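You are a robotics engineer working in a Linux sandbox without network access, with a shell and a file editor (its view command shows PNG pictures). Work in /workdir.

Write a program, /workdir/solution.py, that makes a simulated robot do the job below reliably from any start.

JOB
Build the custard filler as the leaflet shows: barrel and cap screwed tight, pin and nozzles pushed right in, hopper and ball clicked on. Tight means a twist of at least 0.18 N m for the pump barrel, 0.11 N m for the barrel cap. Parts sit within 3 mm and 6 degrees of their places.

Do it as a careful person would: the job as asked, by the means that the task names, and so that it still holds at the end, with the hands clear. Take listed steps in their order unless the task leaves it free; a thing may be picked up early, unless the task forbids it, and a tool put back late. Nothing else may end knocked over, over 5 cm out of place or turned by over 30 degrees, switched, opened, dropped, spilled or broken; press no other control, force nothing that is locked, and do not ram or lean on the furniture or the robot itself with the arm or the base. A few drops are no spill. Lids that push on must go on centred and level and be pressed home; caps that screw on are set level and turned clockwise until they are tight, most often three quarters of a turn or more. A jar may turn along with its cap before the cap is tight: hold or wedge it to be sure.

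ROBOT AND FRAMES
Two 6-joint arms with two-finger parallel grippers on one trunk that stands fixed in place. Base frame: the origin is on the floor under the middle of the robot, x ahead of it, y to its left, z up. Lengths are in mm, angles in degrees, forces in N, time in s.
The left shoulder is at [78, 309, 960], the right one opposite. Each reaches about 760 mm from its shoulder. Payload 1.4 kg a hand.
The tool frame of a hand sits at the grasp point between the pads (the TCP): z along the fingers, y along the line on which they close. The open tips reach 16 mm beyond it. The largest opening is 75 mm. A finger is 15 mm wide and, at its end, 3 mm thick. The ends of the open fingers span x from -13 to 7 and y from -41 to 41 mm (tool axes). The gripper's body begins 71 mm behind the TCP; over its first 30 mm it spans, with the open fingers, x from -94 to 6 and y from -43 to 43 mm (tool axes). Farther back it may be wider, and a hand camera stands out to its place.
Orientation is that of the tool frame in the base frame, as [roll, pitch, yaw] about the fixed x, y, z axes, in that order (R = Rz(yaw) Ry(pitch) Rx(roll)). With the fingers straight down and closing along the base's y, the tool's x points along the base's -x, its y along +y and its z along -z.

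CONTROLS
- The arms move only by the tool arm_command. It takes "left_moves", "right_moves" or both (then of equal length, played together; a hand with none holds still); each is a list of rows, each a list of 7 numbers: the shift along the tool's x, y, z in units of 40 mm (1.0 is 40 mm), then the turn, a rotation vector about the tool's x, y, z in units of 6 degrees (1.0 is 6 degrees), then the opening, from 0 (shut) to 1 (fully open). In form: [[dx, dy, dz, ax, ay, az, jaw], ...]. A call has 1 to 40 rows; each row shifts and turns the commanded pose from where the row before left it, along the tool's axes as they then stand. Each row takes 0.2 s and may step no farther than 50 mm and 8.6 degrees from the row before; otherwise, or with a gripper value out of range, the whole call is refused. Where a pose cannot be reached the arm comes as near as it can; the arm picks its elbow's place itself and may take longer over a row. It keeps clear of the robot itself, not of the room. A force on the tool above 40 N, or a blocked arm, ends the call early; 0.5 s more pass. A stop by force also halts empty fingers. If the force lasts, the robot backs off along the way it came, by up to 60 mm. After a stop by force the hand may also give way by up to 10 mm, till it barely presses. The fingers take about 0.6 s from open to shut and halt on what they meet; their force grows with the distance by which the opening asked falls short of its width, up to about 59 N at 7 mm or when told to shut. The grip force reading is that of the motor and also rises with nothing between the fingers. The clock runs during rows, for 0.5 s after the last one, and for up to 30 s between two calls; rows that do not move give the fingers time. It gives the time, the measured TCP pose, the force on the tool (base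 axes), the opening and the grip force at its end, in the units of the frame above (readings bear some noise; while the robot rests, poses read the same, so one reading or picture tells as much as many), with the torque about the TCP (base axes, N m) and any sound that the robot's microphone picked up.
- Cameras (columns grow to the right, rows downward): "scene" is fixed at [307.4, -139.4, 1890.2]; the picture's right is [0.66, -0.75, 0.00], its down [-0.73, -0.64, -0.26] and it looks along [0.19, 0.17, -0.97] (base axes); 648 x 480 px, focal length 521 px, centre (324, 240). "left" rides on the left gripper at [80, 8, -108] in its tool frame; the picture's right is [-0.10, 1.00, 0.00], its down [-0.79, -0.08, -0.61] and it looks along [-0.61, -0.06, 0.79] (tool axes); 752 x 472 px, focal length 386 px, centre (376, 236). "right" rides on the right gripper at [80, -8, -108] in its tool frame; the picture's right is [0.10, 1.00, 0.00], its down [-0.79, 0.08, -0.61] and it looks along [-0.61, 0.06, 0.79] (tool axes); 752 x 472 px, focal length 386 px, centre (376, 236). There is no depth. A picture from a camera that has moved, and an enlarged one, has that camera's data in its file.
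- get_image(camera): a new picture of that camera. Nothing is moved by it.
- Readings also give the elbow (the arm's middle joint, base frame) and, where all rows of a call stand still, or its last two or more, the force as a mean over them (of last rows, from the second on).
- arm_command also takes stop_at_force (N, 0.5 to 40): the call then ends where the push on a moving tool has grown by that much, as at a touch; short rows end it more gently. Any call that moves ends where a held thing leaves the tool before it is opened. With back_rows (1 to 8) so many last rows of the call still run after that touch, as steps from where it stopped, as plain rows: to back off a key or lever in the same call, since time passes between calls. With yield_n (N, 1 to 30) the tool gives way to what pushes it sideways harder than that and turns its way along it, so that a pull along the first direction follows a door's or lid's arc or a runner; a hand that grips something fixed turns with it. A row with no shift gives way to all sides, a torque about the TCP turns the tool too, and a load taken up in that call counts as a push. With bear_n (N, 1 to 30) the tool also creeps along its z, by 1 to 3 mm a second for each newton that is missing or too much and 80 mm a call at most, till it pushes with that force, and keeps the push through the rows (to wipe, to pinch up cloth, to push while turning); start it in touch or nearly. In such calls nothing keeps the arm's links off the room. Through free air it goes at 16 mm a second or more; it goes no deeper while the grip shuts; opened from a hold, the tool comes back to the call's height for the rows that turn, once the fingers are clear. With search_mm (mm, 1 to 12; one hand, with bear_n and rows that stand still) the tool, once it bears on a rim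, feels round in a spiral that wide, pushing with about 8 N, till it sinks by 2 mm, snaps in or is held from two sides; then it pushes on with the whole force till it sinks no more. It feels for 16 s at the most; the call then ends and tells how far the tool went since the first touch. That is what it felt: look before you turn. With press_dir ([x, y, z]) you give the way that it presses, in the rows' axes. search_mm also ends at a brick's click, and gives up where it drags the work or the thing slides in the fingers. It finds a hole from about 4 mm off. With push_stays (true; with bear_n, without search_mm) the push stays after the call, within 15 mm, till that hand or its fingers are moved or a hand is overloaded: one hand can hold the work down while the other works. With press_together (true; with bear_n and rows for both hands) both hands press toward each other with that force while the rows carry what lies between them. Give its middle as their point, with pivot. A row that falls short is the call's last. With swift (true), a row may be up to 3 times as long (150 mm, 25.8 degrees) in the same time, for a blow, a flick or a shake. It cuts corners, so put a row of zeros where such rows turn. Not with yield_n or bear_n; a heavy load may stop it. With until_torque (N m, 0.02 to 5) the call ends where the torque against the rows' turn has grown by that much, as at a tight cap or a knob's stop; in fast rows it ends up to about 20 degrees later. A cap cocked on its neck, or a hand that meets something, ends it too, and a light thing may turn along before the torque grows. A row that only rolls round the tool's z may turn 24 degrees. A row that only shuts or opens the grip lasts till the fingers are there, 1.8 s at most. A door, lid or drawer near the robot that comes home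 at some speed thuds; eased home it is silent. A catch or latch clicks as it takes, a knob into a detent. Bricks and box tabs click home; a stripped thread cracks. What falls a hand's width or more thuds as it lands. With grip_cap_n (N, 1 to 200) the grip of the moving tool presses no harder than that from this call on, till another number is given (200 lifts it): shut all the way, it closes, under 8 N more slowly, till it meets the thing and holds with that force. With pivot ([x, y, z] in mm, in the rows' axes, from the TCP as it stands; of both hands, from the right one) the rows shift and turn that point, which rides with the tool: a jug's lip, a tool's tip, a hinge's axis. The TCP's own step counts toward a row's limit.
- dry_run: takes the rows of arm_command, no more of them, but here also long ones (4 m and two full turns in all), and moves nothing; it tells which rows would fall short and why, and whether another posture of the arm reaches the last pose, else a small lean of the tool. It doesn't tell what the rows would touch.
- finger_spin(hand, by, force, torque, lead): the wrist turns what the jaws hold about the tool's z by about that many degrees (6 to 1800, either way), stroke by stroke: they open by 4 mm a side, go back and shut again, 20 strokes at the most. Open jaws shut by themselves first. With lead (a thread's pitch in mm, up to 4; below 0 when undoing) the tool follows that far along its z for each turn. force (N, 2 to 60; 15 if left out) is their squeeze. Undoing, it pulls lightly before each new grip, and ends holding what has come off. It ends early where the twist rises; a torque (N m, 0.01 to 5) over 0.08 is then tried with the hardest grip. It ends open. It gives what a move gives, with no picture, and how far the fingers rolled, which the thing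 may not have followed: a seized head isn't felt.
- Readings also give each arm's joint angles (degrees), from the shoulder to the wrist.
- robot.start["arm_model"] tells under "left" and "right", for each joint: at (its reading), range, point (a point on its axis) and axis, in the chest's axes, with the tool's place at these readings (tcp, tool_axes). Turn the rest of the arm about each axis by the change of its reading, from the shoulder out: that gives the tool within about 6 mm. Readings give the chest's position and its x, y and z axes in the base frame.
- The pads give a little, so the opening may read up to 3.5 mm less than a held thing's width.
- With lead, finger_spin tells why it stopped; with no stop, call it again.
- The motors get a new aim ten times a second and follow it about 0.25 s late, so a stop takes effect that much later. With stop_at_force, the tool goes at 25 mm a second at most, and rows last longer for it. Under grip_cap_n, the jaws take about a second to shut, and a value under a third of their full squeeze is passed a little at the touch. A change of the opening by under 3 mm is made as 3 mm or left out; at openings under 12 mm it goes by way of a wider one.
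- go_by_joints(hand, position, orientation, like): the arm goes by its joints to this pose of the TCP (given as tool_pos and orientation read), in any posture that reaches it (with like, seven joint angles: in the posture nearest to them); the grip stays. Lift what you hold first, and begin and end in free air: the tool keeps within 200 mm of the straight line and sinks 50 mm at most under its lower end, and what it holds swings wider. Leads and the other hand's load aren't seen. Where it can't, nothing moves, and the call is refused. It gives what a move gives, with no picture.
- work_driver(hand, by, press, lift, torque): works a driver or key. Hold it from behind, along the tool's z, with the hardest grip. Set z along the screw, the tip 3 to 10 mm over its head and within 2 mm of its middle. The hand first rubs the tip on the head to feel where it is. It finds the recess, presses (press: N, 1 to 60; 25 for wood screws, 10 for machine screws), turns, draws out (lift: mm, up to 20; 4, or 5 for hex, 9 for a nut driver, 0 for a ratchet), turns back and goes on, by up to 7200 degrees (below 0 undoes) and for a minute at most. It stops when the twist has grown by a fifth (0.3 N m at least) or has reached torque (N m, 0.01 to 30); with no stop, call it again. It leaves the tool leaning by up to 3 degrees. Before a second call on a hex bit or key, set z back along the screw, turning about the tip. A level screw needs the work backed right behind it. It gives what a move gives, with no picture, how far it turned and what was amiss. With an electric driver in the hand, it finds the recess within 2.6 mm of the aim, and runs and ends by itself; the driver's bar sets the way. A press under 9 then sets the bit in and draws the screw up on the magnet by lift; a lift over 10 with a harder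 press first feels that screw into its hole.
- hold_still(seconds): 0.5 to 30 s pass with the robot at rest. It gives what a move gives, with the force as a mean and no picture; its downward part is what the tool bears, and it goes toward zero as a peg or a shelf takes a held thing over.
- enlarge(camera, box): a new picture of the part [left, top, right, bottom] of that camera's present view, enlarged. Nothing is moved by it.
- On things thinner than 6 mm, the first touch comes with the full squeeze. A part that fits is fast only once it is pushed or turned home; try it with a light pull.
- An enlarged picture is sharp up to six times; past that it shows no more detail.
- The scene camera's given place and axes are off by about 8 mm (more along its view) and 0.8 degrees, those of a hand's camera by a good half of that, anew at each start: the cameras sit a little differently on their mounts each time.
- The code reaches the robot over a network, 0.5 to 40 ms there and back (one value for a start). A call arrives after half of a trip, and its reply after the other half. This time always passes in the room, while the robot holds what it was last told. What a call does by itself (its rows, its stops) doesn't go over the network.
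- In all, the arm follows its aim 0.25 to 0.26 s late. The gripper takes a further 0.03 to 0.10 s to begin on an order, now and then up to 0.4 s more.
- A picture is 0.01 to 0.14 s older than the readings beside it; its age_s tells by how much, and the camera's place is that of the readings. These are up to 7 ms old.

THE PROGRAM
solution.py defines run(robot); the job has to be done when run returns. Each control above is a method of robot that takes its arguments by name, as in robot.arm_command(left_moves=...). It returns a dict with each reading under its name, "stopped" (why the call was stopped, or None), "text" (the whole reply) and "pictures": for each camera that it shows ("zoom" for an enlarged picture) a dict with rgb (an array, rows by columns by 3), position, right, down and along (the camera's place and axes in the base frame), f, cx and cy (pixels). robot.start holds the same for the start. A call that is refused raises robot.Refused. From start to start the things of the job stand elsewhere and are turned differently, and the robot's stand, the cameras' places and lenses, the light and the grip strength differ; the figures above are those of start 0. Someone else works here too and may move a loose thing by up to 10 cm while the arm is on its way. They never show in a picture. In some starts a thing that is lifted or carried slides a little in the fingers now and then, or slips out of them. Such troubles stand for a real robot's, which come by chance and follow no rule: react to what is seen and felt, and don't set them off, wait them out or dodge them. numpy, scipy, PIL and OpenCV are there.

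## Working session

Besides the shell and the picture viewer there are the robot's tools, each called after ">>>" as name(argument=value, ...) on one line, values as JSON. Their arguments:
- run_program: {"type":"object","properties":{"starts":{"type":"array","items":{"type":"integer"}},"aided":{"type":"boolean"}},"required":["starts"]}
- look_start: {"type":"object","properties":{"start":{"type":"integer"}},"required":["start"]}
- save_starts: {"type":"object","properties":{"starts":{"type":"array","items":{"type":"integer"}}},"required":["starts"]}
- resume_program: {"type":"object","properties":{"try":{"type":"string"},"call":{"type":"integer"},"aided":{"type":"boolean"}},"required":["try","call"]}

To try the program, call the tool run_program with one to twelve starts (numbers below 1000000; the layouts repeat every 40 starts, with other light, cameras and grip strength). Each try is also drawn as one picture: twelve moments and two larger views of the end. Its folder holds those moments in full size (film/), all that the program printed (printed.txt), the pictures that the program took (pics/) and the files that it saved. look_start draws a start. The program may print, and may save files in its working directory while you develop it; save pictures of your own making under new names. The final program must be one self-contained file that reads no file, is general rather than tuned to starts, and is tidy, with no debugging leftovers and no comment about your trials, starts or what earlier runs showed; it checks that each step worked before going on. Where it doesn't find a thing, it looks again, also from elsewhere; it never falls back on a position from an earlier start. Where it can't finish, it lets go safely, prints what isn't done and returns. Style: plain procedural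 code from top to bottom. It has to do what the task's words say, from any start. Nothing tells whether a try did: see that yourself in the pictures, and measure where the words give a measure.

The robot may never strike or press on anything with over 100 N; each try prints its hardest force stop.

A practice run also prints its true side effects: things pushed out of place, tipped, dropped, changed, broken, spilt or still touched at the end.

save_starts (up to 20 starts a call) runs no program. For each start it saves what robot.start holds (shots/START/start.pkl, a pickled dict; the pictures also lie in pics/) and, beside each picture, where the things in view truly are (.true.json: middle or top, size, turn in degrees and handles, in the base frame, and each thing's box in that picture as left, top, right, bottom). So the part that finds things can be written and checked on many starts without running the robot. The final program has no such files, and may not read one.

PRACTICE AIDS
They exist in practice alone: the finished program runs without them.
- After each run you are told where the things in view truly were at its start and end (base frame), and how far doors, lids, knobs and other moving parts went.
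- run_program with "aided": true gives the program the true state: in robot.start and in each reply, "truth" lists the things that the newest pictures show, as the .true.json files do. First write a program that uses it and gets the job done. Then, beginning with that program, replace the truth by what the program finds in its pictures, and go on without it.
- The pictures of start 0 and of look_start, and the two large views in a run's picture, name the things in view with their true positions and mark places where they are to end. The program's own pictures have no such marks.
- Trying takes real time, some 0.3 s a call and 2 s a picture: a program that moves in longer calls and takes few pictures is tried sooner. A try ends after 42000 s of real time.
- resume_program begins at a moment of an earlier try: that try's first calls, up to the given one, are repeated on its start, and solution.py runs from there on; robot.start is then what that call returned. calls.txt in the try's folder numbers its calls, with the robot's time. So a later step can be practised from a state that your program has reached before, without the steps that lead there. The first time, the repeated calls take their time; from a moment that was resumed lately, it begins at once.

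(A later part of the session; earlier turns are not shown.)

```bash
cd /workdir/dev/src; cat a_geometry.py b_kit.py
```

```text
"""Builds the custard filler of the leaflet.

The hand cameras find each part by laying a model's edges on the picture. The same fit, with the part in the
fingers and its seat in one view, steers it in, and afterwards tells whether it is home.

Lengths are in mm, angles in degrees, forces in N and torques in N m. Poses are 4 x 4 matrices. The body's frame
has its origin on the board under the post, x toward the pump, y away from the nozzles and z up.
"""
import itertools

import cv2
import numpy as np
from scipy.optimize import least_squares
from scipy.spatial import ConvexHull
from scipy.spatial.transform import Rotation


class Trouble(Exception):
    """Something did not go as planned."""


# ---------------------------------------------------------------- poses

X, Y, Z = np.eye(3)


def pose(rotation, position):
    result = np.zeros(np.broadcast_shapes(np.shape(rotation)[:-2], np.shape(position)[:-1]) + (4, 4))
    result[..., :3, :3], result[..., :3, 3], result[..., 3, 3] = rotation, position, 1
    return result


def shift(position):
    return pose(np.eye(3), position)


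def turn(axis, angle=1.0):
    """A turn about an axis through the origin; a list of angles gives a list of poses."""
    return pose(Rotation.from_rotvec(np.multiply.outer(angle, axis), degrees=True).as_matrix(), np.zeros(3))


def inverse(frame):
    back = np.swapaxes(frame[..., :3, :3], -1, -2)
    return pose(back, -(back @ frame[..., :3, 3:])[..., 0])


def carried(frame, points):
    """The points of a frame, given in the frame that holds it."""
    return np.asarray(points, float) @ frame[:3, :3].T + frame[:3, 3]


def twist(numbers):
    """The pose of a shift and a rotation vector."""
    return shift(numbers[:3]) @ turn(numbers[3:6])


def untwist(frame):
    return np.concatenate([frame[..., :3, 3], Rotation.from_matrix(frame[..., :3, :3]).as_rotvec(degrees=True)], -1)


def pointing(heading, tilt):
    """The tool with its fingers tilted from straight down toward a heading, the camera behind them."""
    return turn(Z, heading) @ turn(Y, 180 - tilt)


def length(vector):
    return np.linalg.norm(vector, axis=-1)


# ---------------------------------------------------------------- shapes: lists of convex or turned solids

def hull(corners, edges=True):
    """A convex solid with flat faces."""
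    corners = np.array(corners, float)
    skin = ConvexHull(corners)
    lines = sorted(sorted(np.delete(face, k)) for i, face in enumerate(skin.simplices)
                   for k, j in enumerate(skin.neighbors[i])
                   if edges and j > i and skin.equations[i, :3] @ skin.equations[j, :3] < 0.97)
    return dict(frame=np.eye(4), planes=np.unique(skin.equations.round(5), axis=0), lines=corners[lines or []],
                middle=corners.mean(0), radius=length(corners - corners.mean(0)).max(), opaque=True)


def box(x0, x1, y0, y1, z0, z1, edges=True):
    return hull([[x, y, z] for x in (x0, x1) for y in (y0, y1) for z in (z0, z1)], edges)


def lathe(profile, frame=np.eye(4), opaque=True):
    """A solid turned about z from (radius, height) corners; a third entry marks a corner that shows no edge."""
    profile = np.array([(*corner, 0)[:3] for corner in profile], float)
    section = np.vstack([profile[:, :2] + nudge for nudge in ([0, 0], [-0.01, 0], [0, 0.01])])
    section[section[:, 0] <= 0, 0] = -50
    low, high = profile[:, 1].min(), profile[:, 1].max()
    return dict(frame=frame, profile=profile, section=ConvexHull(section).equations, middle=Z * (low + high) / 2,
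                radius=np.hypot(profile[:, 0].max(), (high - low) / 2), opaque=opaque)


def tube(outer, inner, low, high, frame=np.eye(4), opaque=True):
    return lathe([(inner, low), (outer, low), (outer, high), (inner, high), (inner, low, 1)], frame, opaque)


def sphere(radius, height):
    """A sphere whose middle lies on z, with a flat foot at the origin."""
    angles = np.linspace(-np.arcsin(height / radius), np.pi / 2, 12)
    return dict(lathe([(radius * np.cos(a), height + radius * np.sin(a), 1) for a in angles]), sphere=(radius, height))


def placed(shape, frame):
    return [{**solid, 'frame': frame @ solid['frame']} for solid in shape]


def distance(shape, points, far=60):
    """About how far the points lie outside a shape, up to far; below zero inside it."""
    flat = points.reshape(-1, 3)
    result = np.full(len(flat), float(far))
    for solid in shape:
        offset = flat - carried(solid['frame'], solid['middle'])
        near = np.flatnonzero(np.einsum('ij,ij->i', offset, offset) < (solid['radius'] + far) ** 2)
        local = carried(inverse(solid['frame']), flat[near])
        if 'planes' in solid:
            outside = local @ solid['planes'][:, :3].T + solid['planes'][:, 3]
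        else:
            outside = np.c_[length(local[:, :2]), local[:, 2]] @ solid['section'][:, :2].T + solid['section'][:, 2]
        result[near] = np.minimum(result[near], outside.max(1))
    return result.reshape(points.shape[:-1])


def outline(shape, eye, step):
    """Points along the edges of a shape as seen from eye, and the directions of those edges."""
    points, directions = [np.zeros((0, 3))], [np.zeros((0, 3))]
    for solid in shape:
        frame, lines = solid['frame'], list(solid.get('lines', []))
        local, circles = carried(inverse(frame), eye), []
        if 'sphere' in solid:
            radius, height = solid['sphere']
            sight = local - height * Z
            frame = frame @ pose(Rotation.align_vectors([sight], [Z])[0].as_matrix(), height * Z)
            circles = [(radius * np.sqrt(1 - min(1, radius ** 2 / (sight @ sight))), radius ** 2 / length(sight))]
        elif 'profile' in solid:
            circles = [(radius, height) for radius, height, smooth in solid['profile'] if radius > 0 and not smooth]
            for (r0, z0, _), (r1, z1, _) in zip(solid['profile'], solid['profile'][1:]):
                graze = (r0 + (r1 - r0) / (z1 - z0) * (local[2] - z0)) / length(local[:2]) if z1 > z0 + 0.3 else 1
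                if abs(graze) < 1:
                    for angle in np.arctan2(local[1], local[0]) + np.array([1, -1]) * np.arccos(graze):
                        lines.append([[r * np.cos(angle), r * np.sin(angle), z] for r, z in ((r0, z0), (r1, z1))])
        for radius, height in circles:
            angles = np.linspace(0, 2 * np.pi, int(2 * np.pi * radius / step) + 4)[1:]
            cos, sin = np.cos(angles), np.sin(angles)
            points.append(carried(frame, np.c_[radius * cos, radius * sin, height + 0 * cos]))
            directions.append(np.c_[-sin, cos, 0 * cos] @ frame[:3, :3].T)
        for line in lines:
            start, end = carried(frame, line)
            count = max(1, int(length(end - start) / step))
            points.append(start + np.outer((np.arange(count) + 0.5) / count, end - start))
            directions.append(np.tile((end - start) / length(end - start), (count, 1)))
    return np.vstack(points), np.vstack(directions)


def hidden(shape, points, eye, slack):
    """Which points a shape hides from eye, when it is shrunk by slack (or grown, if that is below zero)."""
    result = np.zeros(len(points), bool)
    span = length(eye - points)
    rays = (points - eye) / span[:, None]
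    for solid in shape:
        middle = carried(solid['frame'], solid['middle']) - eye
        near = np.flatnonzero(middle @ middle - (rays @ middle) ** 2 < (solid['radius'] + 3) ** 2)
        if not solid['opaque'] or not len(near):
            continue
        back = inverse(solid['frame'])
        p = carried(back, points[near])
        v = carried(back, eye) - p
        with np.errstate(divide='ignore', invalid='ignore'):
            if 'planes' in solid:
                speed = v @ solid['planes'][:, :3].T
                t = -(p @ solid['planes'][:, :3].T + solid['planes'][:, 3] + slack) / speed
                result[near] |= np.where(speed < 0, t, 0).max(1).clip(0) < np.where(speed >= 0, t, 1).min(1).clip(None, 1)
                continue
            first = max(6 * slack, 0) / span[near]
            for (r0, z0, _), (r1, z1, _) in zip(solid['profile'], solid['profile'][1:]):
                if z0 == z1:
                    t = (z0 - p[:, 2]) / v[:, 2]
                    r = length(p[:, :2] + t[:, None] * v[:, :2])
                    result[near] |= (t > first) & (t < 1) & (r >= min(r0, r1)) & (r < max(r0, r1) - slack)
                    continue
                k = (r1 - r0) / (z1 - z0)
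                r = r0 + k * (p[:, 2] - z0) - slack * np.sign(z1 - z0) * np.hypot(1, k)
                a = v[:, 0] ** 2 + v[:, 1] ** 2 - (k * v[:, 2]) ** 2
                b = p[:, 0] * v[:, 0] + p[:, 1] * v[:, 1] - r * k * v[:, 2]
                root = np.sqrt(b * b - a * (p[:, 0] ** 2 + p[:, 1] ** 2 - r * r))
                for t in ((-b - root) / a, (-b + root) / a):
                    z = p[:, 2] + t * v[:, 2]
                    result[near] |= (t > first) & (t < 1) & (z > min(z0, z1)) & (z < max(z0, z1))
    return result


# ---------------------------------------------------------------- the kit

ALONG_Y = turn(X, -90)
INLET, PUMP = -80, 70
BODY = [
    box(-119.4, 124, -129, 39.2, 0.5, 11.6), box(-109.6, 103.9, -31, 31, 11.6, 61.5),
    *[lathe([(16.9, 61.5), (16.9, 79.5, 1), (15.6, 82), (11.9, 82), (11.9, 70, 1), (0, 70)], shift([x, 0, 0]))
      for x in (INLET, PUMP)],
    *[lathe([(0, -31), (8.9, -31, 1), (8.9, -56), (11.2, -56), (11.2, -31)], shift([x, 0, 43.6]) @ ALONG_Y)
      for x in (35, 85)],
    box(-11.8, 11.8, -15.7, 15.7, 61.5, 185.6), box(-15, -11.8, -15.7, 15.7, 170.6, 206),
    box(-11.8, 11.8, -15.7, -8.7, 185.6, 206), box(-11.8, 11.8, 8.7, 15.7, 185.6, 206),
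    lathe([(5, -15.7)], shift([0, 0, 194]) @ ALONG_Y)]

# Upright parts have their origin in the middle of their foot, the handle in its hole, and the pin and the nozzles
# in the shoulder that seats, with y along the way in. rest: the origin's height over the board. axis: what the part
# is round about. colour: the logarithms of red / green, blue / green and brightness, each against the board's wood.
KIT = {
    'hopper': dict(rest=0, axis=Z, colour=(-0.08, 0.08, 0.0), shape=[
        lathe([(0, 0), (21.9, 0), (21.9, 32, 1)]),
        lathe([(0, 32), (21.9, 32, 1), (52.4, 82.7, 1), (52.4, 108.8), (49, 108.8), (49, 83, 1), (0, 83)])]),
    'lid': dict(rest=0, axis=Z, colour=(-0.75, 0.25, 0.0), shape=[
        lathe([(0, 7), (54, 7), (54, 10.4), (0, 10.4)]), lathe([(0, 10.4), (50, 10.4, 1), (0, 12)]),
        lathe([(0, 11.6), (9.9, 11.6), (12, 27.9), (10.3, 30), (0, 30)])]),
    'tray': dict(rest=0, axis=None, colour=(-0.12, 0.22, -1.1), shape=[
        *[hull([[x * s, y * t, z] for x, y in corners for z in (0.6, 17.3) for t in (1, -1)])
          for s in (1, -1) for corners in [((49.4, 27.2), (47.2, 27.2))]],
        *[box(-49.4, 49.4, y - 1.1, y + 1.1, 0.6, 17.3) for y in (26.1, -26.1)],
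        box(-48, 48, -26, 26, 0.6, 2.5, edges=False)]),
    'handle': dict(rest=16, axis=None, colour=(-0.11, 0.18, -0.2), shape=[
        box(-10.7, 127.8, -7.6, 7.6, -7.67, 7.67),
        lathe([(3.9, 7.7), (3.9, 21.7, 1), (2.5, 24), (0, 24)], shift([118.2, 0, 0])),
        *[lathe([(5, y)], ALONG_Y) for y in (-7.6, 7.6)]]),
    'cap': dict(rest=0, axis=Z, colour=(-0.11, 0.2, -0.9), shape=[
        lathe([(0, 0.2), (27.65, 0.2), (27.65, 18), (6.9, 18), (6.9, 12, 1), (0, 12)])]),
    'ball': dict(rest=0, axis=Z, colour=(0.8, 0.15, -0.9), shape=[sphere(16.5, 15)]),
    'ring': dict(rest=7, axis=Z, colour=(-0.6, -0.25, -0.5), shape=[
        lathe([(18, 0.4), (24, 0.4), (24, 7.35), (23.45, 8), (18.6, 8), (18, 7.35, 1), (18, 0.4, 1)])]),
    'collar': dict(rest=0, axis=Z, colour=(0.05, -0.75, -0.2), shape=[
        lathe([(6.65, 0.4), (13, 0.2), (13, 13.2), (12.45, 14), (7.6, 14), (6.65, 12.7), (6.65, 0.4, 1)])]),
    'cone': dict(rest=0, axis=Z, colour=(-0.38, 0.68, -0.8), shape=[
        lathe([(0, 0), (8.5, 0), (10, 2, 1), (10, 6), (0, 6)]), lathe([(5.95, 6), (5.95, 23, 1), (5.1, 25), (0, 25)])]),
    'pin': dict(rest=20, axis=Y, colour=(0.09, -0.58, -0.3), shape=[
        lathe([(0, -16), (7.87, -16), (8.8, -14.85), (8.8, -0.2), (0, -0.2)], ALONG_Y),
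        lathe([(3.98, 0), (3.98, 36.6), (1.5, 42), (0, 42)], ALONG_Y)]),
    'nozzle': dict(rest=20, axis=Y, colour=(-0.13, 0.2, 0.15), shape=[
        lathe([(0, -18), (5.8, -18), (10, -14), (10, 0), (0, 0)], ALONG_Y),
        lathe([(7, 0), (7, 22.9), (0, 22.9)], ALONG_Y),
        lathe([(0, -61), (1.8, -61), (3, -56.5, 1), (3, -18)], ALONG_Y)]),
    'piston': dict(rest=0, axis=Z, colour=(-0.11, 0.2, 0.0), shape=[
        lathe([(0, 0.1), (16.5, 0.1), (16.5, 13.9), (0, 13.9)]),
        lathe([(6, 13.9), (6, 70.6, 1), (5.15, 73), (0, 73)])]),
    'spring': dict(rest=0, axis=Z, colour=(-0.1, 0.18, -0.1), shape=[
        tube(15.8, 13.4, z - 1.2, z + 1.2, opaque=False) for z in (1.3, 28.7)] + [
        lathe([(0, 2), (15.6, 2, 1), (15.6, 28, 1), (0, 28)], opaque=False)]),
    'barrel': dict(rest=0, axis=Z, colour=(-0.1, 0.15, -0.1), shape=[tube(22, 19.2, 0.2, 75, opaque=False)]),
}


def kind(name):
    return KIT[name.split()[0]]


def filling(shape, low, high, count):
    """Points spread evenly over where the distance from a shape lies between low and high."""
    edges = outline(shape, np.array([300.0, 200, 100]), 3)[0]
    points = np.random.default_rng(0).uniform(edges.min(0) - max(high, 0), edges.max(0) + max(high, 0), (6000, 3))
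    gap = distance(shape, points)
    return points[(gap > low) & (gap < high)][:count]


for part in KIT.values():
    part['inside'], part['around'] = filling(part['shape'], -99, -0.5, 24), filling(part['shape'], 6, 12, 24)
    part['skin'] = filling(part['shape'], -2, 0, 60)
    part['middle'], part['low'] = part['skin'].mean(0), outline(part['shape'], 500 * X, 1)[0][:, 2].min()
```

```bash
cd /workdir/dev/src; cat b_kit.py | head -5; echo ------; cat c_vision.py; echo -----; cat e_looking.py
```

```text
# ---------------------------------------------------------------- the kit

ALONG_Y = turn(X, -90)
INLET, PUMP = -80, 70
BODY = [
------
# ---------------------------------------------------------------- fitting shapes to pictures
# A picture carries its camera's pose in the base frame, and the shape of the hand that hides some of it.

def project(picture, points):
    local = carried(inverse(picture['pose']), points)
    scale = picture['f'] / np.maximum(local[..., 2:], 1e-3)
    return local[..., :2] * scale + [picture['cx'] - 0.5, picture['cy'] - 0.5]


def in_view(picture, points, blockers):
    pixels, eye = project(picture, points), picture['pose'][:3, 3]
    seen = ((pixels > 3) & (pixels < np.array(picture['rgb'].shape[1::-1]) - 4)).all(1)
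    seen[seen] = ~hidden(picture['hand'], points[seen], eye, -1.2)
    seen[seen] = ~hidden(blockers, points[seen], eye, 0.25)
    return seen


def visible_edges(picture, shape, blockers, spacing):
    """Points on the shape's edges that the picture should show, their pixels and the edges' normals there."""
    eye = picture['pose'][:3, 3]
    away = length(carried(shape[0]['frame'], shape[0]['middle']) - eye)
    points, directions = outline(shape, eye, spacing * max(away, 80) / picture['f'])
    seen = in_view(picture, points, shape + blockers)
    pixels = project(picture, points[seen])
    along = project(picture, points[seen] + 0.1 * directions[seen]) - pixels
    return points[seen], pixels, along[:, ::-1] * [-1, 1] / (length(along)[:, None] + 1e-9)


def gradients(picture):
    if 'gradients' not in picture:
        smooth = cv2.GaussianBlur(np.sqrt(picture['rgb'].astype('f4') + 20) * 24, (0, 0), 0.9)
        picture['gradients'] = [cv2.Sobel(smooth, cv2.CV_32F, k, 1 - k, scale=1 / 8) for k in (1, 0)]
        picture['grain'] = max(1.0, 2.5 * float(np.median(length(picture['gradients'][0][::4, ::4]))))
    return picture['gradients']


def edge_maps(picture, blur):
    """How much each pixel looks like an edge, for eight directions of its normal."""
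    if 'maps' not in picture:
        gx, gy = gradients(picture)
        xx, xy, yy = (cv2.GaussianBlur(np.einsum('ijk,ijk->ij', a, b), (0, 0), 0.7)
                      for a, b in ((gx, gx), (gx, gy), (gy, gy)))
        across = [np.sqrt(np.maximum(0, cos * cos * xx + 2 * cos * sin * xy + sin * sin * yy))
                  for angle in np.arange(8) * np.pi / 8 for cos, sin in [np.float32([np.cos(angle), np.sin(angle)])]]
        picture['maps'] = {0: [np.maximum(0, across[k] - 1.5 * across[k - 4]) / (across[k] + 2 * picture['grain'])
                               for k in range(8)]}
    maps = picture['maps']
    if blur not in maps:
        maps[blur] = np.stack([cv2.GaussianBlur(m, (0, 0), blur) - cv2.blur(m, (int(8 * blur + 9) | 1,) * 2)
                               for m in maps[0]])
    return maps[blur]


def edge_score(picture, pixels, normals, blur):
    """How well edge points lie on the picture's edges; the points run along the last axis but one."""
    maps = edge_maps(picture, blur)
    way = np.rint(np.arctan2(normals[..., 1], normals[..., 0]) * 8 / np.pi).astype(int) % 8
    at = np.rint(pixels.clip(0, np.array(maps.shape[:0:-1]) - 1)).astype(int)
    return maps[way, at[..., 1], at[..., 0]].sum(-1) * blur


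def match(picture, pixels, normals, sigma):
    """For each edge point: how far along its normal the picture's edge lies, and how sure that is (0 to 1)."""
    gx, gy = gradients(picture)
    steps = np.arange(-int(3 * sigma + 2.5), int(3 * sigma + 2.5) + 1)
    nx, ny, along, across = normals[:, :1], normals[:, 1:], 0, 0
    for side in (-1.5, 0, 1.5):
        x, y = np.float32(pixels[:, :1] + steps * nx + side * ny), np.float32(pixels[:, 1:] + steps * ny - side * nx)
        a, b = cv2.remap(gx, x, y, cv2.INTER_CUBIC), cv2.remap(gy, x, y, cv2.INTER_CUBIC)
        across = across + (a * nx[..., None] + b * ny[..., None]) / 3
        along = along + (a * ny[..., None] - b * nx[..., None]) / 3
    before, here, after = (length(across)[:, k:len(steps) - 2 + k] for k in range(3))
    peak = (here > before) & (here >= after)
    offset = steps[1:-1] + np.where(peak, 0.5 * (before - after) / np.minimum(before - 2 * here + after, -1e-6), 0)
    strength = np.maximum(0, here - 1.5 * length(along)[:, 1:-1]) ** 2 / (here ** 2 + (1.5 * picture['grain']) ** 2)
    weight = peak * strength * np.sqrt(here / (here.max(1)[:, None] + 1e-6)) * np.exp(-0.5 * (offset / sigma) ** 2)
    total = weight.sum(1)
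    return (weight * offset).sum(1) / (total + 1e-9), total / (total + 0.15)


def fit(pictures, shape, guess, frame, spread, blockers=()):
    """Moves a shape from a guessed pose until its edges lie on those of the pictures.

    spread tells how far off the guess may be: shifts along the axes of frame, then turns about them.
    Gives the pose and the share of its edges that were found.
    """
    spread = np.array(spread, float)

    def moved(x):
        return frame @ twist(x * spread) @ inverse(frame)

    def linearise(x, spacing):
        views, now = [], moved(x)
        nudges = [moved(x + 0.01 * unit) @ inverse(now) for unit in np.eye(6)]
        for picture in pictures:
            points, pixels, normals = visible_edges(picture, placed(shape, now @ guess), list(blockers), spacing)
            if len(points):
                slopes = np.stack([project(picture, carried(nudge, points)) - pixels for nudge in nudges], 2) / 0.01
                views.append((picture, pixels, normals, slopes))
        return views

    rng, x = np.random.default_rng(0), np.zeros(6)
    views = linearise(x, 5)
    total = sum(len(view[1]) for view in views)
    if total < 10:
        return guess, 0.0
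    metric = sum(np.einsum('iak,ial->kl', view[3], view[3]) for view in views) / total
    size = np.sqrt(np.trace(metric))
    views = [(picture, *(array[keep] for array in arrays)) for picture, *arrays in views
             for keep in [rng.random(len(arrays[0])) < 300 / total]]

    def best(trials, blur, count):
        score = sum(edge_score(picture, pixels + (trials @ slopes.reshape(-1, 6).T).reshape(len(trials), -1, 2),
                               normals, blur) for picture, pixels, normals, slopes in views)
        return trials[np.argsort(0.0015 * (trials ** 2).sum(1) - score / min(total, 300))[:count]]

    trials = rng.normal(size=(int(np.clip(120 * size, 500, 4000)), 6)) * 1.3 * (spread > 0)
    for blur in [b for b in (6, 3, 3, 1.5, 1.5, 1.5) if b <= max(1.5, size / 2.5)]:
        trials = best(trials, blur, 25)
        scatter = np.linalg.cholesky(np.linalg.inv(metric * 6 / blur ** 2 + 3 * np.eye(6)))
        trials = np.vstack([trials, np.repeat(trials, 20, 0) + rng.normal(size=(500, 6)) @ scatter.T * (spread > 0)])
    x, quality = best(trials, 1.5, 1)[0], 0.0
    for sigma in (2.5, 1.5, 1.0, 1.0):
        stiffness, pull, weights = np.eye(6), -x, []
        for picture, pixels, normals, slopes in linearise(x, 5):
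            offset, weight = match(picture, pixels, normals, sigma)
            rows = np.einsum('ia,iak->ik', normals, slopes)
            stiffness = stiffness + 0.4 * rows.T @ (rows * weight[:, None])
            pull = pull + 0.4 * rows.T @ (weight * offset)
            weights.extend(weight)
        x, quality = x + np.linalg.solve(stiffness, pull), sum(weights) / (len(weights) + 5)
    return twist(untwist(moved(x) @ guess)), quality


def peaks(places, scores, apart, count):
    """The indices of the best places that lie some way apart."""
    found, scores = [], scores.copy()
    while len(found) < count and scores.max() > 0:
        found.append(scores.argmax())
        scores[length(places - places[found[-1]]) < apart] = 0
    return found


def colours(picture, points):
    """The logarithms of red / green, blue / green and brightness where the picture shows the points."""
    if 'colours' not in picture:
        red, green, blue = np.log(cv2.GaussianBlur(picture['rgb'].astype('f4'), (0, 0), 1.2) + 12).transpose(2, 0, 1)
        picture['colours'] = np.dstack([red - green, blue - green, green])
    at = np.rint(project(picture, points).clip(0, np.array(picture['rgb'].shape[1::-1]) - 1)).astype(int)
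    return picture['colours'][at[..., 1], at[..., 0]]


-----
# ---------------------------------------------------------------- looking

BODY_MIDDLE = np.array([0, -20, 60.0])
BODY_INSIDE = filling(BODY, -99, 0, 100)
BOARD = box(-455, 475, -185, 140, -100, 0)
LOOSE_PARTS = box(-500, 520, -200, 150, 0, 115)


def camera_pose(picture):
    return pose(np.array([picture['right'], picture['down'], picture['along']]).T, picture['position'])


def snap(camera, points=None):
    """A picture from a camera, or an enlarged one that takes in the given points."""
    if camera in arms and not arms[camera].get('rested'):
        note(robot.hold_still(seconds=0.5))
        arms[camera]['rested'] = True
    if points is None:
        picture = robot.get_image(camera=camera)['pictures'][camera]
    else:
        whole = {**world['cameras'][camera], 'pose': eye_of(camera)}
        size = np.array([whole['cx'], whole['cy']])
        pixels = project(whole, points)
        half = size * np.clip((np.ptp(pixels, axis=0) / 2 / size).max(), 0.3, 0.95)
        middle = np.clip((pixels.min(0) + pixels.max(0)) / 2, half, 2 * size - half)
        window = [int(round(edge)) for edge in (*(middle - half), *(middle + half))]
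        picture = robot.enlarge(camera=camera, box=window)['pictures']['zoom']
    picture = dict(picture, pose=eye_of(camera), hand=[])
    if camera in arms:
        picture['hand'] = placed(hand_shape(arms[camera]['gap']), tool_of(camera))
    return picture


def eye_of(camera):
    return tool_of(camera) @ arms[camera]['mount'] if camera in arms else camera_pose(world['cameras'][camera])


def corners(middle, radius):
    return middle + radius * np.vstack([np.eye(3), -np.eye(3)])


def viewpoint(hand, target, away, tilt, swing=0, roll=0):
    """A free pose from which the hand's camera sees a point past the fingers, from that far away or farther."""
    outward = target[:2] - [60, 300 * SIDE[hand]]
    facing = pointing(np.degrees(np.arctan2(outward[1], outward[0])) + swing, tilt) @ turn(Z, roll)
    for more in (0, 40, 80, -40, 130, -80, 190, 260, -120):
        tool = shift(target) @ facing @ shift(-arms[hand]['mount'][:3, 3] - (away + more) * np.array([-0.45, 0, 0.89]))
        joints = joints_for(hand, tool)
        if room_in_joints(joints) > 8 and clearance(hand, [joints], 75, things())[0] > 35:
            return tool
    return None


def find_body():
    """Seeks the body all over the scene camera's picture, by its edges."""
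    picture = snap('scene')
    places = np.array([[x, y, 750.0] for x in range(150, 800, 9) for y in range(-650, 650, 9)])
    places = places[in_view(picture, places, [])]
    tiles, candidates = np.unique(places[:, :2] // 330, axis=0, return_inverse=True)[1], []
    for tile in (places[tiles == k] for k in range(tiles.max() + 1)):
        for yaw in range(0, 360, 8):
            at = shift(tile.mean(0)) @ turn(Z, yaw)
            points, _, normals = visible_edges(picture, placed(BODY[:6], at), [], 9)
            if len(points) > 40:
                pixels = project(picture, tile[:, None] + (points - at[:3, 3]))
                scores = edge_score(picture, pixels, normals, 2) / len(points)
                candidates.append((scores.max(), shift(tile[scores.argmax()]) @ turn(Z, yaw)))
    fits = [fit([picture], BODY, at, at, [6, 6, 12, 0.5, 0.5, 3])
            for _, at in sorted(candidates, key=lambda candidate: -candidate[0])[:10]]
    at = max(fits, key=lambda result: result[1])[0]
    close = snap('scene', corners(carried(at, BODY_MIDDLE), 170))
    at, quality = fit([close], BODY, at, at, [4, 4, 12, 0.6, 0.6, 1.5])
    return shift(at[:3, 3]) @ turn(Z, np.degrees(np.arctan2(at[1, 0], at[0, 0]))), quality


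def calibrate_camera(hand, pictures):
    """Finds where the camera sits on the hand, from the open fingers in its pictures."""
    arm = arms[hand]
    lines = [(np.array(edge[k:k + 2]) + [0, arm['gap'] / 2, 0]) * [1, side, 1]
             for side in (1, -1) for edge in FINGER_EDGES for k in range(len(edge) - 1)]
    shape = [dict(frame=np.eye(4), lines=lines, middle=np.zeros(3), radius=0, opaque=False)]
    pictures = [dict(picture, pose=arm['mount'], hand=[]) for picture in pictures]
    error, quality = fit(pictures, shape, np.eye(4), arm['mount'], [4, 4, 4, 0.4, 0.4, 0.4])
    if quality > 0.35:
        arm['mount'] = inverse(error) @ arm['mount']


def calibrate_joints(views, first_guess):
    """Finds the offsets of the joint readings and the body's pose that explain the hand cameras' views of it."""
    def misfit(numbers):
        body, errors = first_guess @ shift(numbers[12:15]) @ turn(Z, numbers[15]), []
        for hand, joints, seen in views:
            eye = links(hand, joints + numbers[:12].reshape(2, 6)[list(SIDE).index(hand)])[-1] @ arms[hand]['mount']
            errors.extend(untwist(inverse(body @ shift(BODY_MIDDLE)) @ eye @ seen @ shift(BODY_MIDDLE)) * [1, 1, 1, 5, 5, 5])
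        return np.r_[errors, numbers / ([1.5] * 12 + [15, 15, 15, 1.5])]

    numbers = least_squares(misfit, np.zeros(16), loss='soft_l1', f_scale=2).x
    arms['left']['offsets'], arms['right']['offsets'] = numbers[:6], numbers[6:12]
    world['body'] = world['board'] = first_guess @ shift(numbers[12:15]) @ turn(Z, numbers[15])


def nearer_hand(point):
    return min(SIDE, key=lambda hand: length(point[:2] - [60, 300 * SIDE[hand]]))


def calibrate(hand, views, first_guess):
    """Looks at the body and the board from several sides, to correct the hand's camera and joint readings."""
    pictures, known = [], 0
    for x, *view in ((0, 400, 15), (0, 270, 45, 0, -20), (0, 290, 35, 30), (0, 290, 35, -30, 15), (-220, 380, 10),
                     (-370, 340, 20, 15), (-340, 340, 20, -20), (220, 380, 10), (370, 340, 20, -15), (340, 340, 20, 20)):
        target = carried(world['body'], BODY_MIDDLE if x == 0 else [x, 10, 20])
        tool = viewpoint(hand, target, *view) if x == 0 or nearer_hand(target) == hand else None
        if tool is None:
            continue
        travel(hand, tool)
        settle(hand, tool)
        pictures.append(dict(snap(hand), joints=arms[hand]['joints']))
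        if in_view(pictures[-1], carried(world['body'], BODY_INSIDE), []).mean() < 0.4:
            continue
        seen, middle = world['body'], world['body'] @ shift(BODY_MIDDLE)
        for spread in ([6, 6, 6, 1, 1, 1] if known else [16, 16, 16, 2.5, 2.5, 2.5], [3, 3, 3, 0.7, 0.7, 0.7]):
            seen, quality = fit(pictures[-1:], BODY, seen, middle, spread)
        if quality > 0.45:
            known += 1
            views.append((hand, arms[hand]['joints'], inverse(pictures[-1]['pose']) @ seen))
            calibrate_joints(views, first_guess)
    if known < 2:
        raise Trouble('the %s camera does not find the body' % hand)
    calibrate_camera(hand, pictures)
    calibrate_joints(views, first_guess)
    return pictures


def likeness(picture, part):
    """A copy of the picture whose colours tell how much each pixel has the colour of a part."""
    wood = carried(world['board'], np.mgrid[-440:450:12, -170:120:12, 0:1].reshape(3, -1).T)
    wood = wood[in_view(picture, wood, things() + STAND)]
    if len(wood) < 10:
        return None
    colour = np.median(colours(picture, wood), 0) + part['colour']
    tolerance = 0.3 * np.abs(part['colour']) + [0.07, 0.05, 0.45]
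    return dict(picture, colours=np.exp(-0.5 * (((picture['colours'] - colour) / tolerance) ** 2).sum(2)))


def search(pictures, name, around=None, step=12):
    """Seeks a part by its colour and then its edges: on the board, or anywhere within 130 mm of a point.

    step is the angle between the turns that are tried. Gives the pose and how well it fits, or None and 0.
    """
    part, others = kind(name), things([name]) + STAND
    round_part = part['axis'] is Z
    facings = pose(world['board'][:3, :3], np.zeros(3)) @ turn(Z, np.arange(0, 360, 360 if round_part else step))
    middle = part['middle'] * (Z if round_part else 1)
    places = np.mgrid[-560:580:4, -290:200:4, 1:2].reshape(3, -1).T - Z
    inland = -distance([BOARD], places - 50 * Z)
    places = carried(world['board'], places + np.outer(part['rest'] + middle[2] - 12 * (inland < 0), Z))
    places = places[inland > 15 if around is None else length(places - around) < 130]
    places = places[distance(others, places) > 8]
    views = [(picture, like) for picture in pictures for like in [likeness(picture, part)] if like]

    def contrast(like, facing, at):
        return sum(sign * colours(like, at[..., None, :] + carried(facing, part[key] - middle)).mean(-1)
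                   for sign, key in ((1, 'inside'), (-1, 'around')))

    scores, counts = np.zeros((len(facings), len(places))), np.full(len(places), 0.3)
    for picture, like in views:
        seen = in_view(picture, places, others)
        counts += seen
        seen &= colours(dict(like, colours=cv2.dilate(like['colours'], np.ones((25, 25)))), places) > 0.4
        scores[:, seen] += [contrast(like, facing, places[seen]) for facing in facings]
    best = None, 0
    for k in peaks(places, scores.max(0) / counts, 20, 6):
        for facing in facings[list({scores[:, k].argmax(), scores[:, k].argmax() - len(facings) // 2})]:
            at, worths = shift(places[k]) @ facing @ shift(-middle), []
            shares = [in_view(picture, carried(at, part['skin']), others).mean() for picture, _ in views]
            order = np.argsort([length(picture['pose'][:3, 3] - places[k]) for picture, _ in views])
            for picture, like in [views[i] for i in order if shares[i] > max(0.6, max(shares) - 0.15)][:3]:
                wide = 3 if worths else 4 + 0.15 * length(part['skin'] - middle).max()
                spread = [wide, wide, 1.5, 0, 0, 0 if round_part else wide / 2]
                at, quality = fit([picture], part['shape'], at, at @ shift(middle), spread, others)
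                worths.append(quality + 0.5 * contrast(like, pose(at[:3, :3], np.zeros(3)), carried(at, middle)))
            if distance(others, carried(at, part['skin'])).min() > -1:
                best = max(best, (at, (sum(worths) + 0.1) / (len(worths) + 0.25)), key=lambda result: result[1])
    return best


def survey(names, pictures=()):
    """Seeks parts all over the board, from more and more places, and gives those that it has not found."""
    pictures, missing = list(pictures), list(names)
    for name in names:
        world['loose'].pop(name, None)
    world['unseen'] = placed([LOOSE_PARTS], world['board'])
    for spots, view in (((), ()), ((-380, -170, 170, 380), (380, 12, 0)), ((400, 200, 0, -200, -400), (300, 25, 25)),
                        ((-400, -200, 0, 200, 400), (300, 25, -25))):
        for x in spots:
            target = carried(world['board'], [x, -10, 10])
            tool = viewpoint(nearer_hand(target), target, *view)
            if tool is not None:
                travel(nearer_hand(target), tool)
                pictures.append(snap(nearer_hand(target)))
        for name in list(missing) if pictures else ():
            at, worth = search(pictures, name, step=12 if spots else 90)
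            if worth > 0.55:
                world['loose'][name] = at
                missing.remove(name)
        if not missing:
            break
    world['unseen'] = []
    return missing


def get_ready():
    """Finds the body, calibrates both arms on it, and finds the parts."""
    world.update(cameras=robot.start['pictures'], loose={}, fitted={}, unseen=[], snaps=0)
    for hand in SIDE:
        arms[hand] = dict(offsets=np.zeros(6), lag=np.array([FRICTION_LAG] * 2), jaw=75, held=None, home=True, stays=[])
    note(robot.start)
    for hand, arm in arms.items():
        arm['mount'] = inverse(tool_of(hand)) @ camera_pose(world['cameras'][hand])
    for swing in (0, -50, 45):
        for hand in SIDE:
            set_aim(hand, HOME + [swing, 0, 0, 0, 0, 0])
        at, quality = find_body()
        if quality > 0.42:
            break
    else:
        raise Trouble('the filler body is not to be seen')
    for hand in SIDE if swing else ():
        set_aim(hand, HOME)
    world.update(body=at, board=at, unseen=placed([LOOSE_PARTS], at))
    views = []
    pictures = {hand: calibrate(hand, views, at) for hand in SIDE}
    for hand, arm in arms.items():
        for picture in pictures[hand]:
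            tool = links(hand, picture['joints'] + arm['offsets'])[-1]
            picture.update(pose=tool @ arm['mount'], hand=placed(hand_shape(75), tool))
    pairs = ('ring', 'cone', 'nozzle')
    survey([name + number for name in KIT for number in ((' 1', ' 2') if name in pairs else ('',))],
           pictures['left'] + pictures['right'])
```

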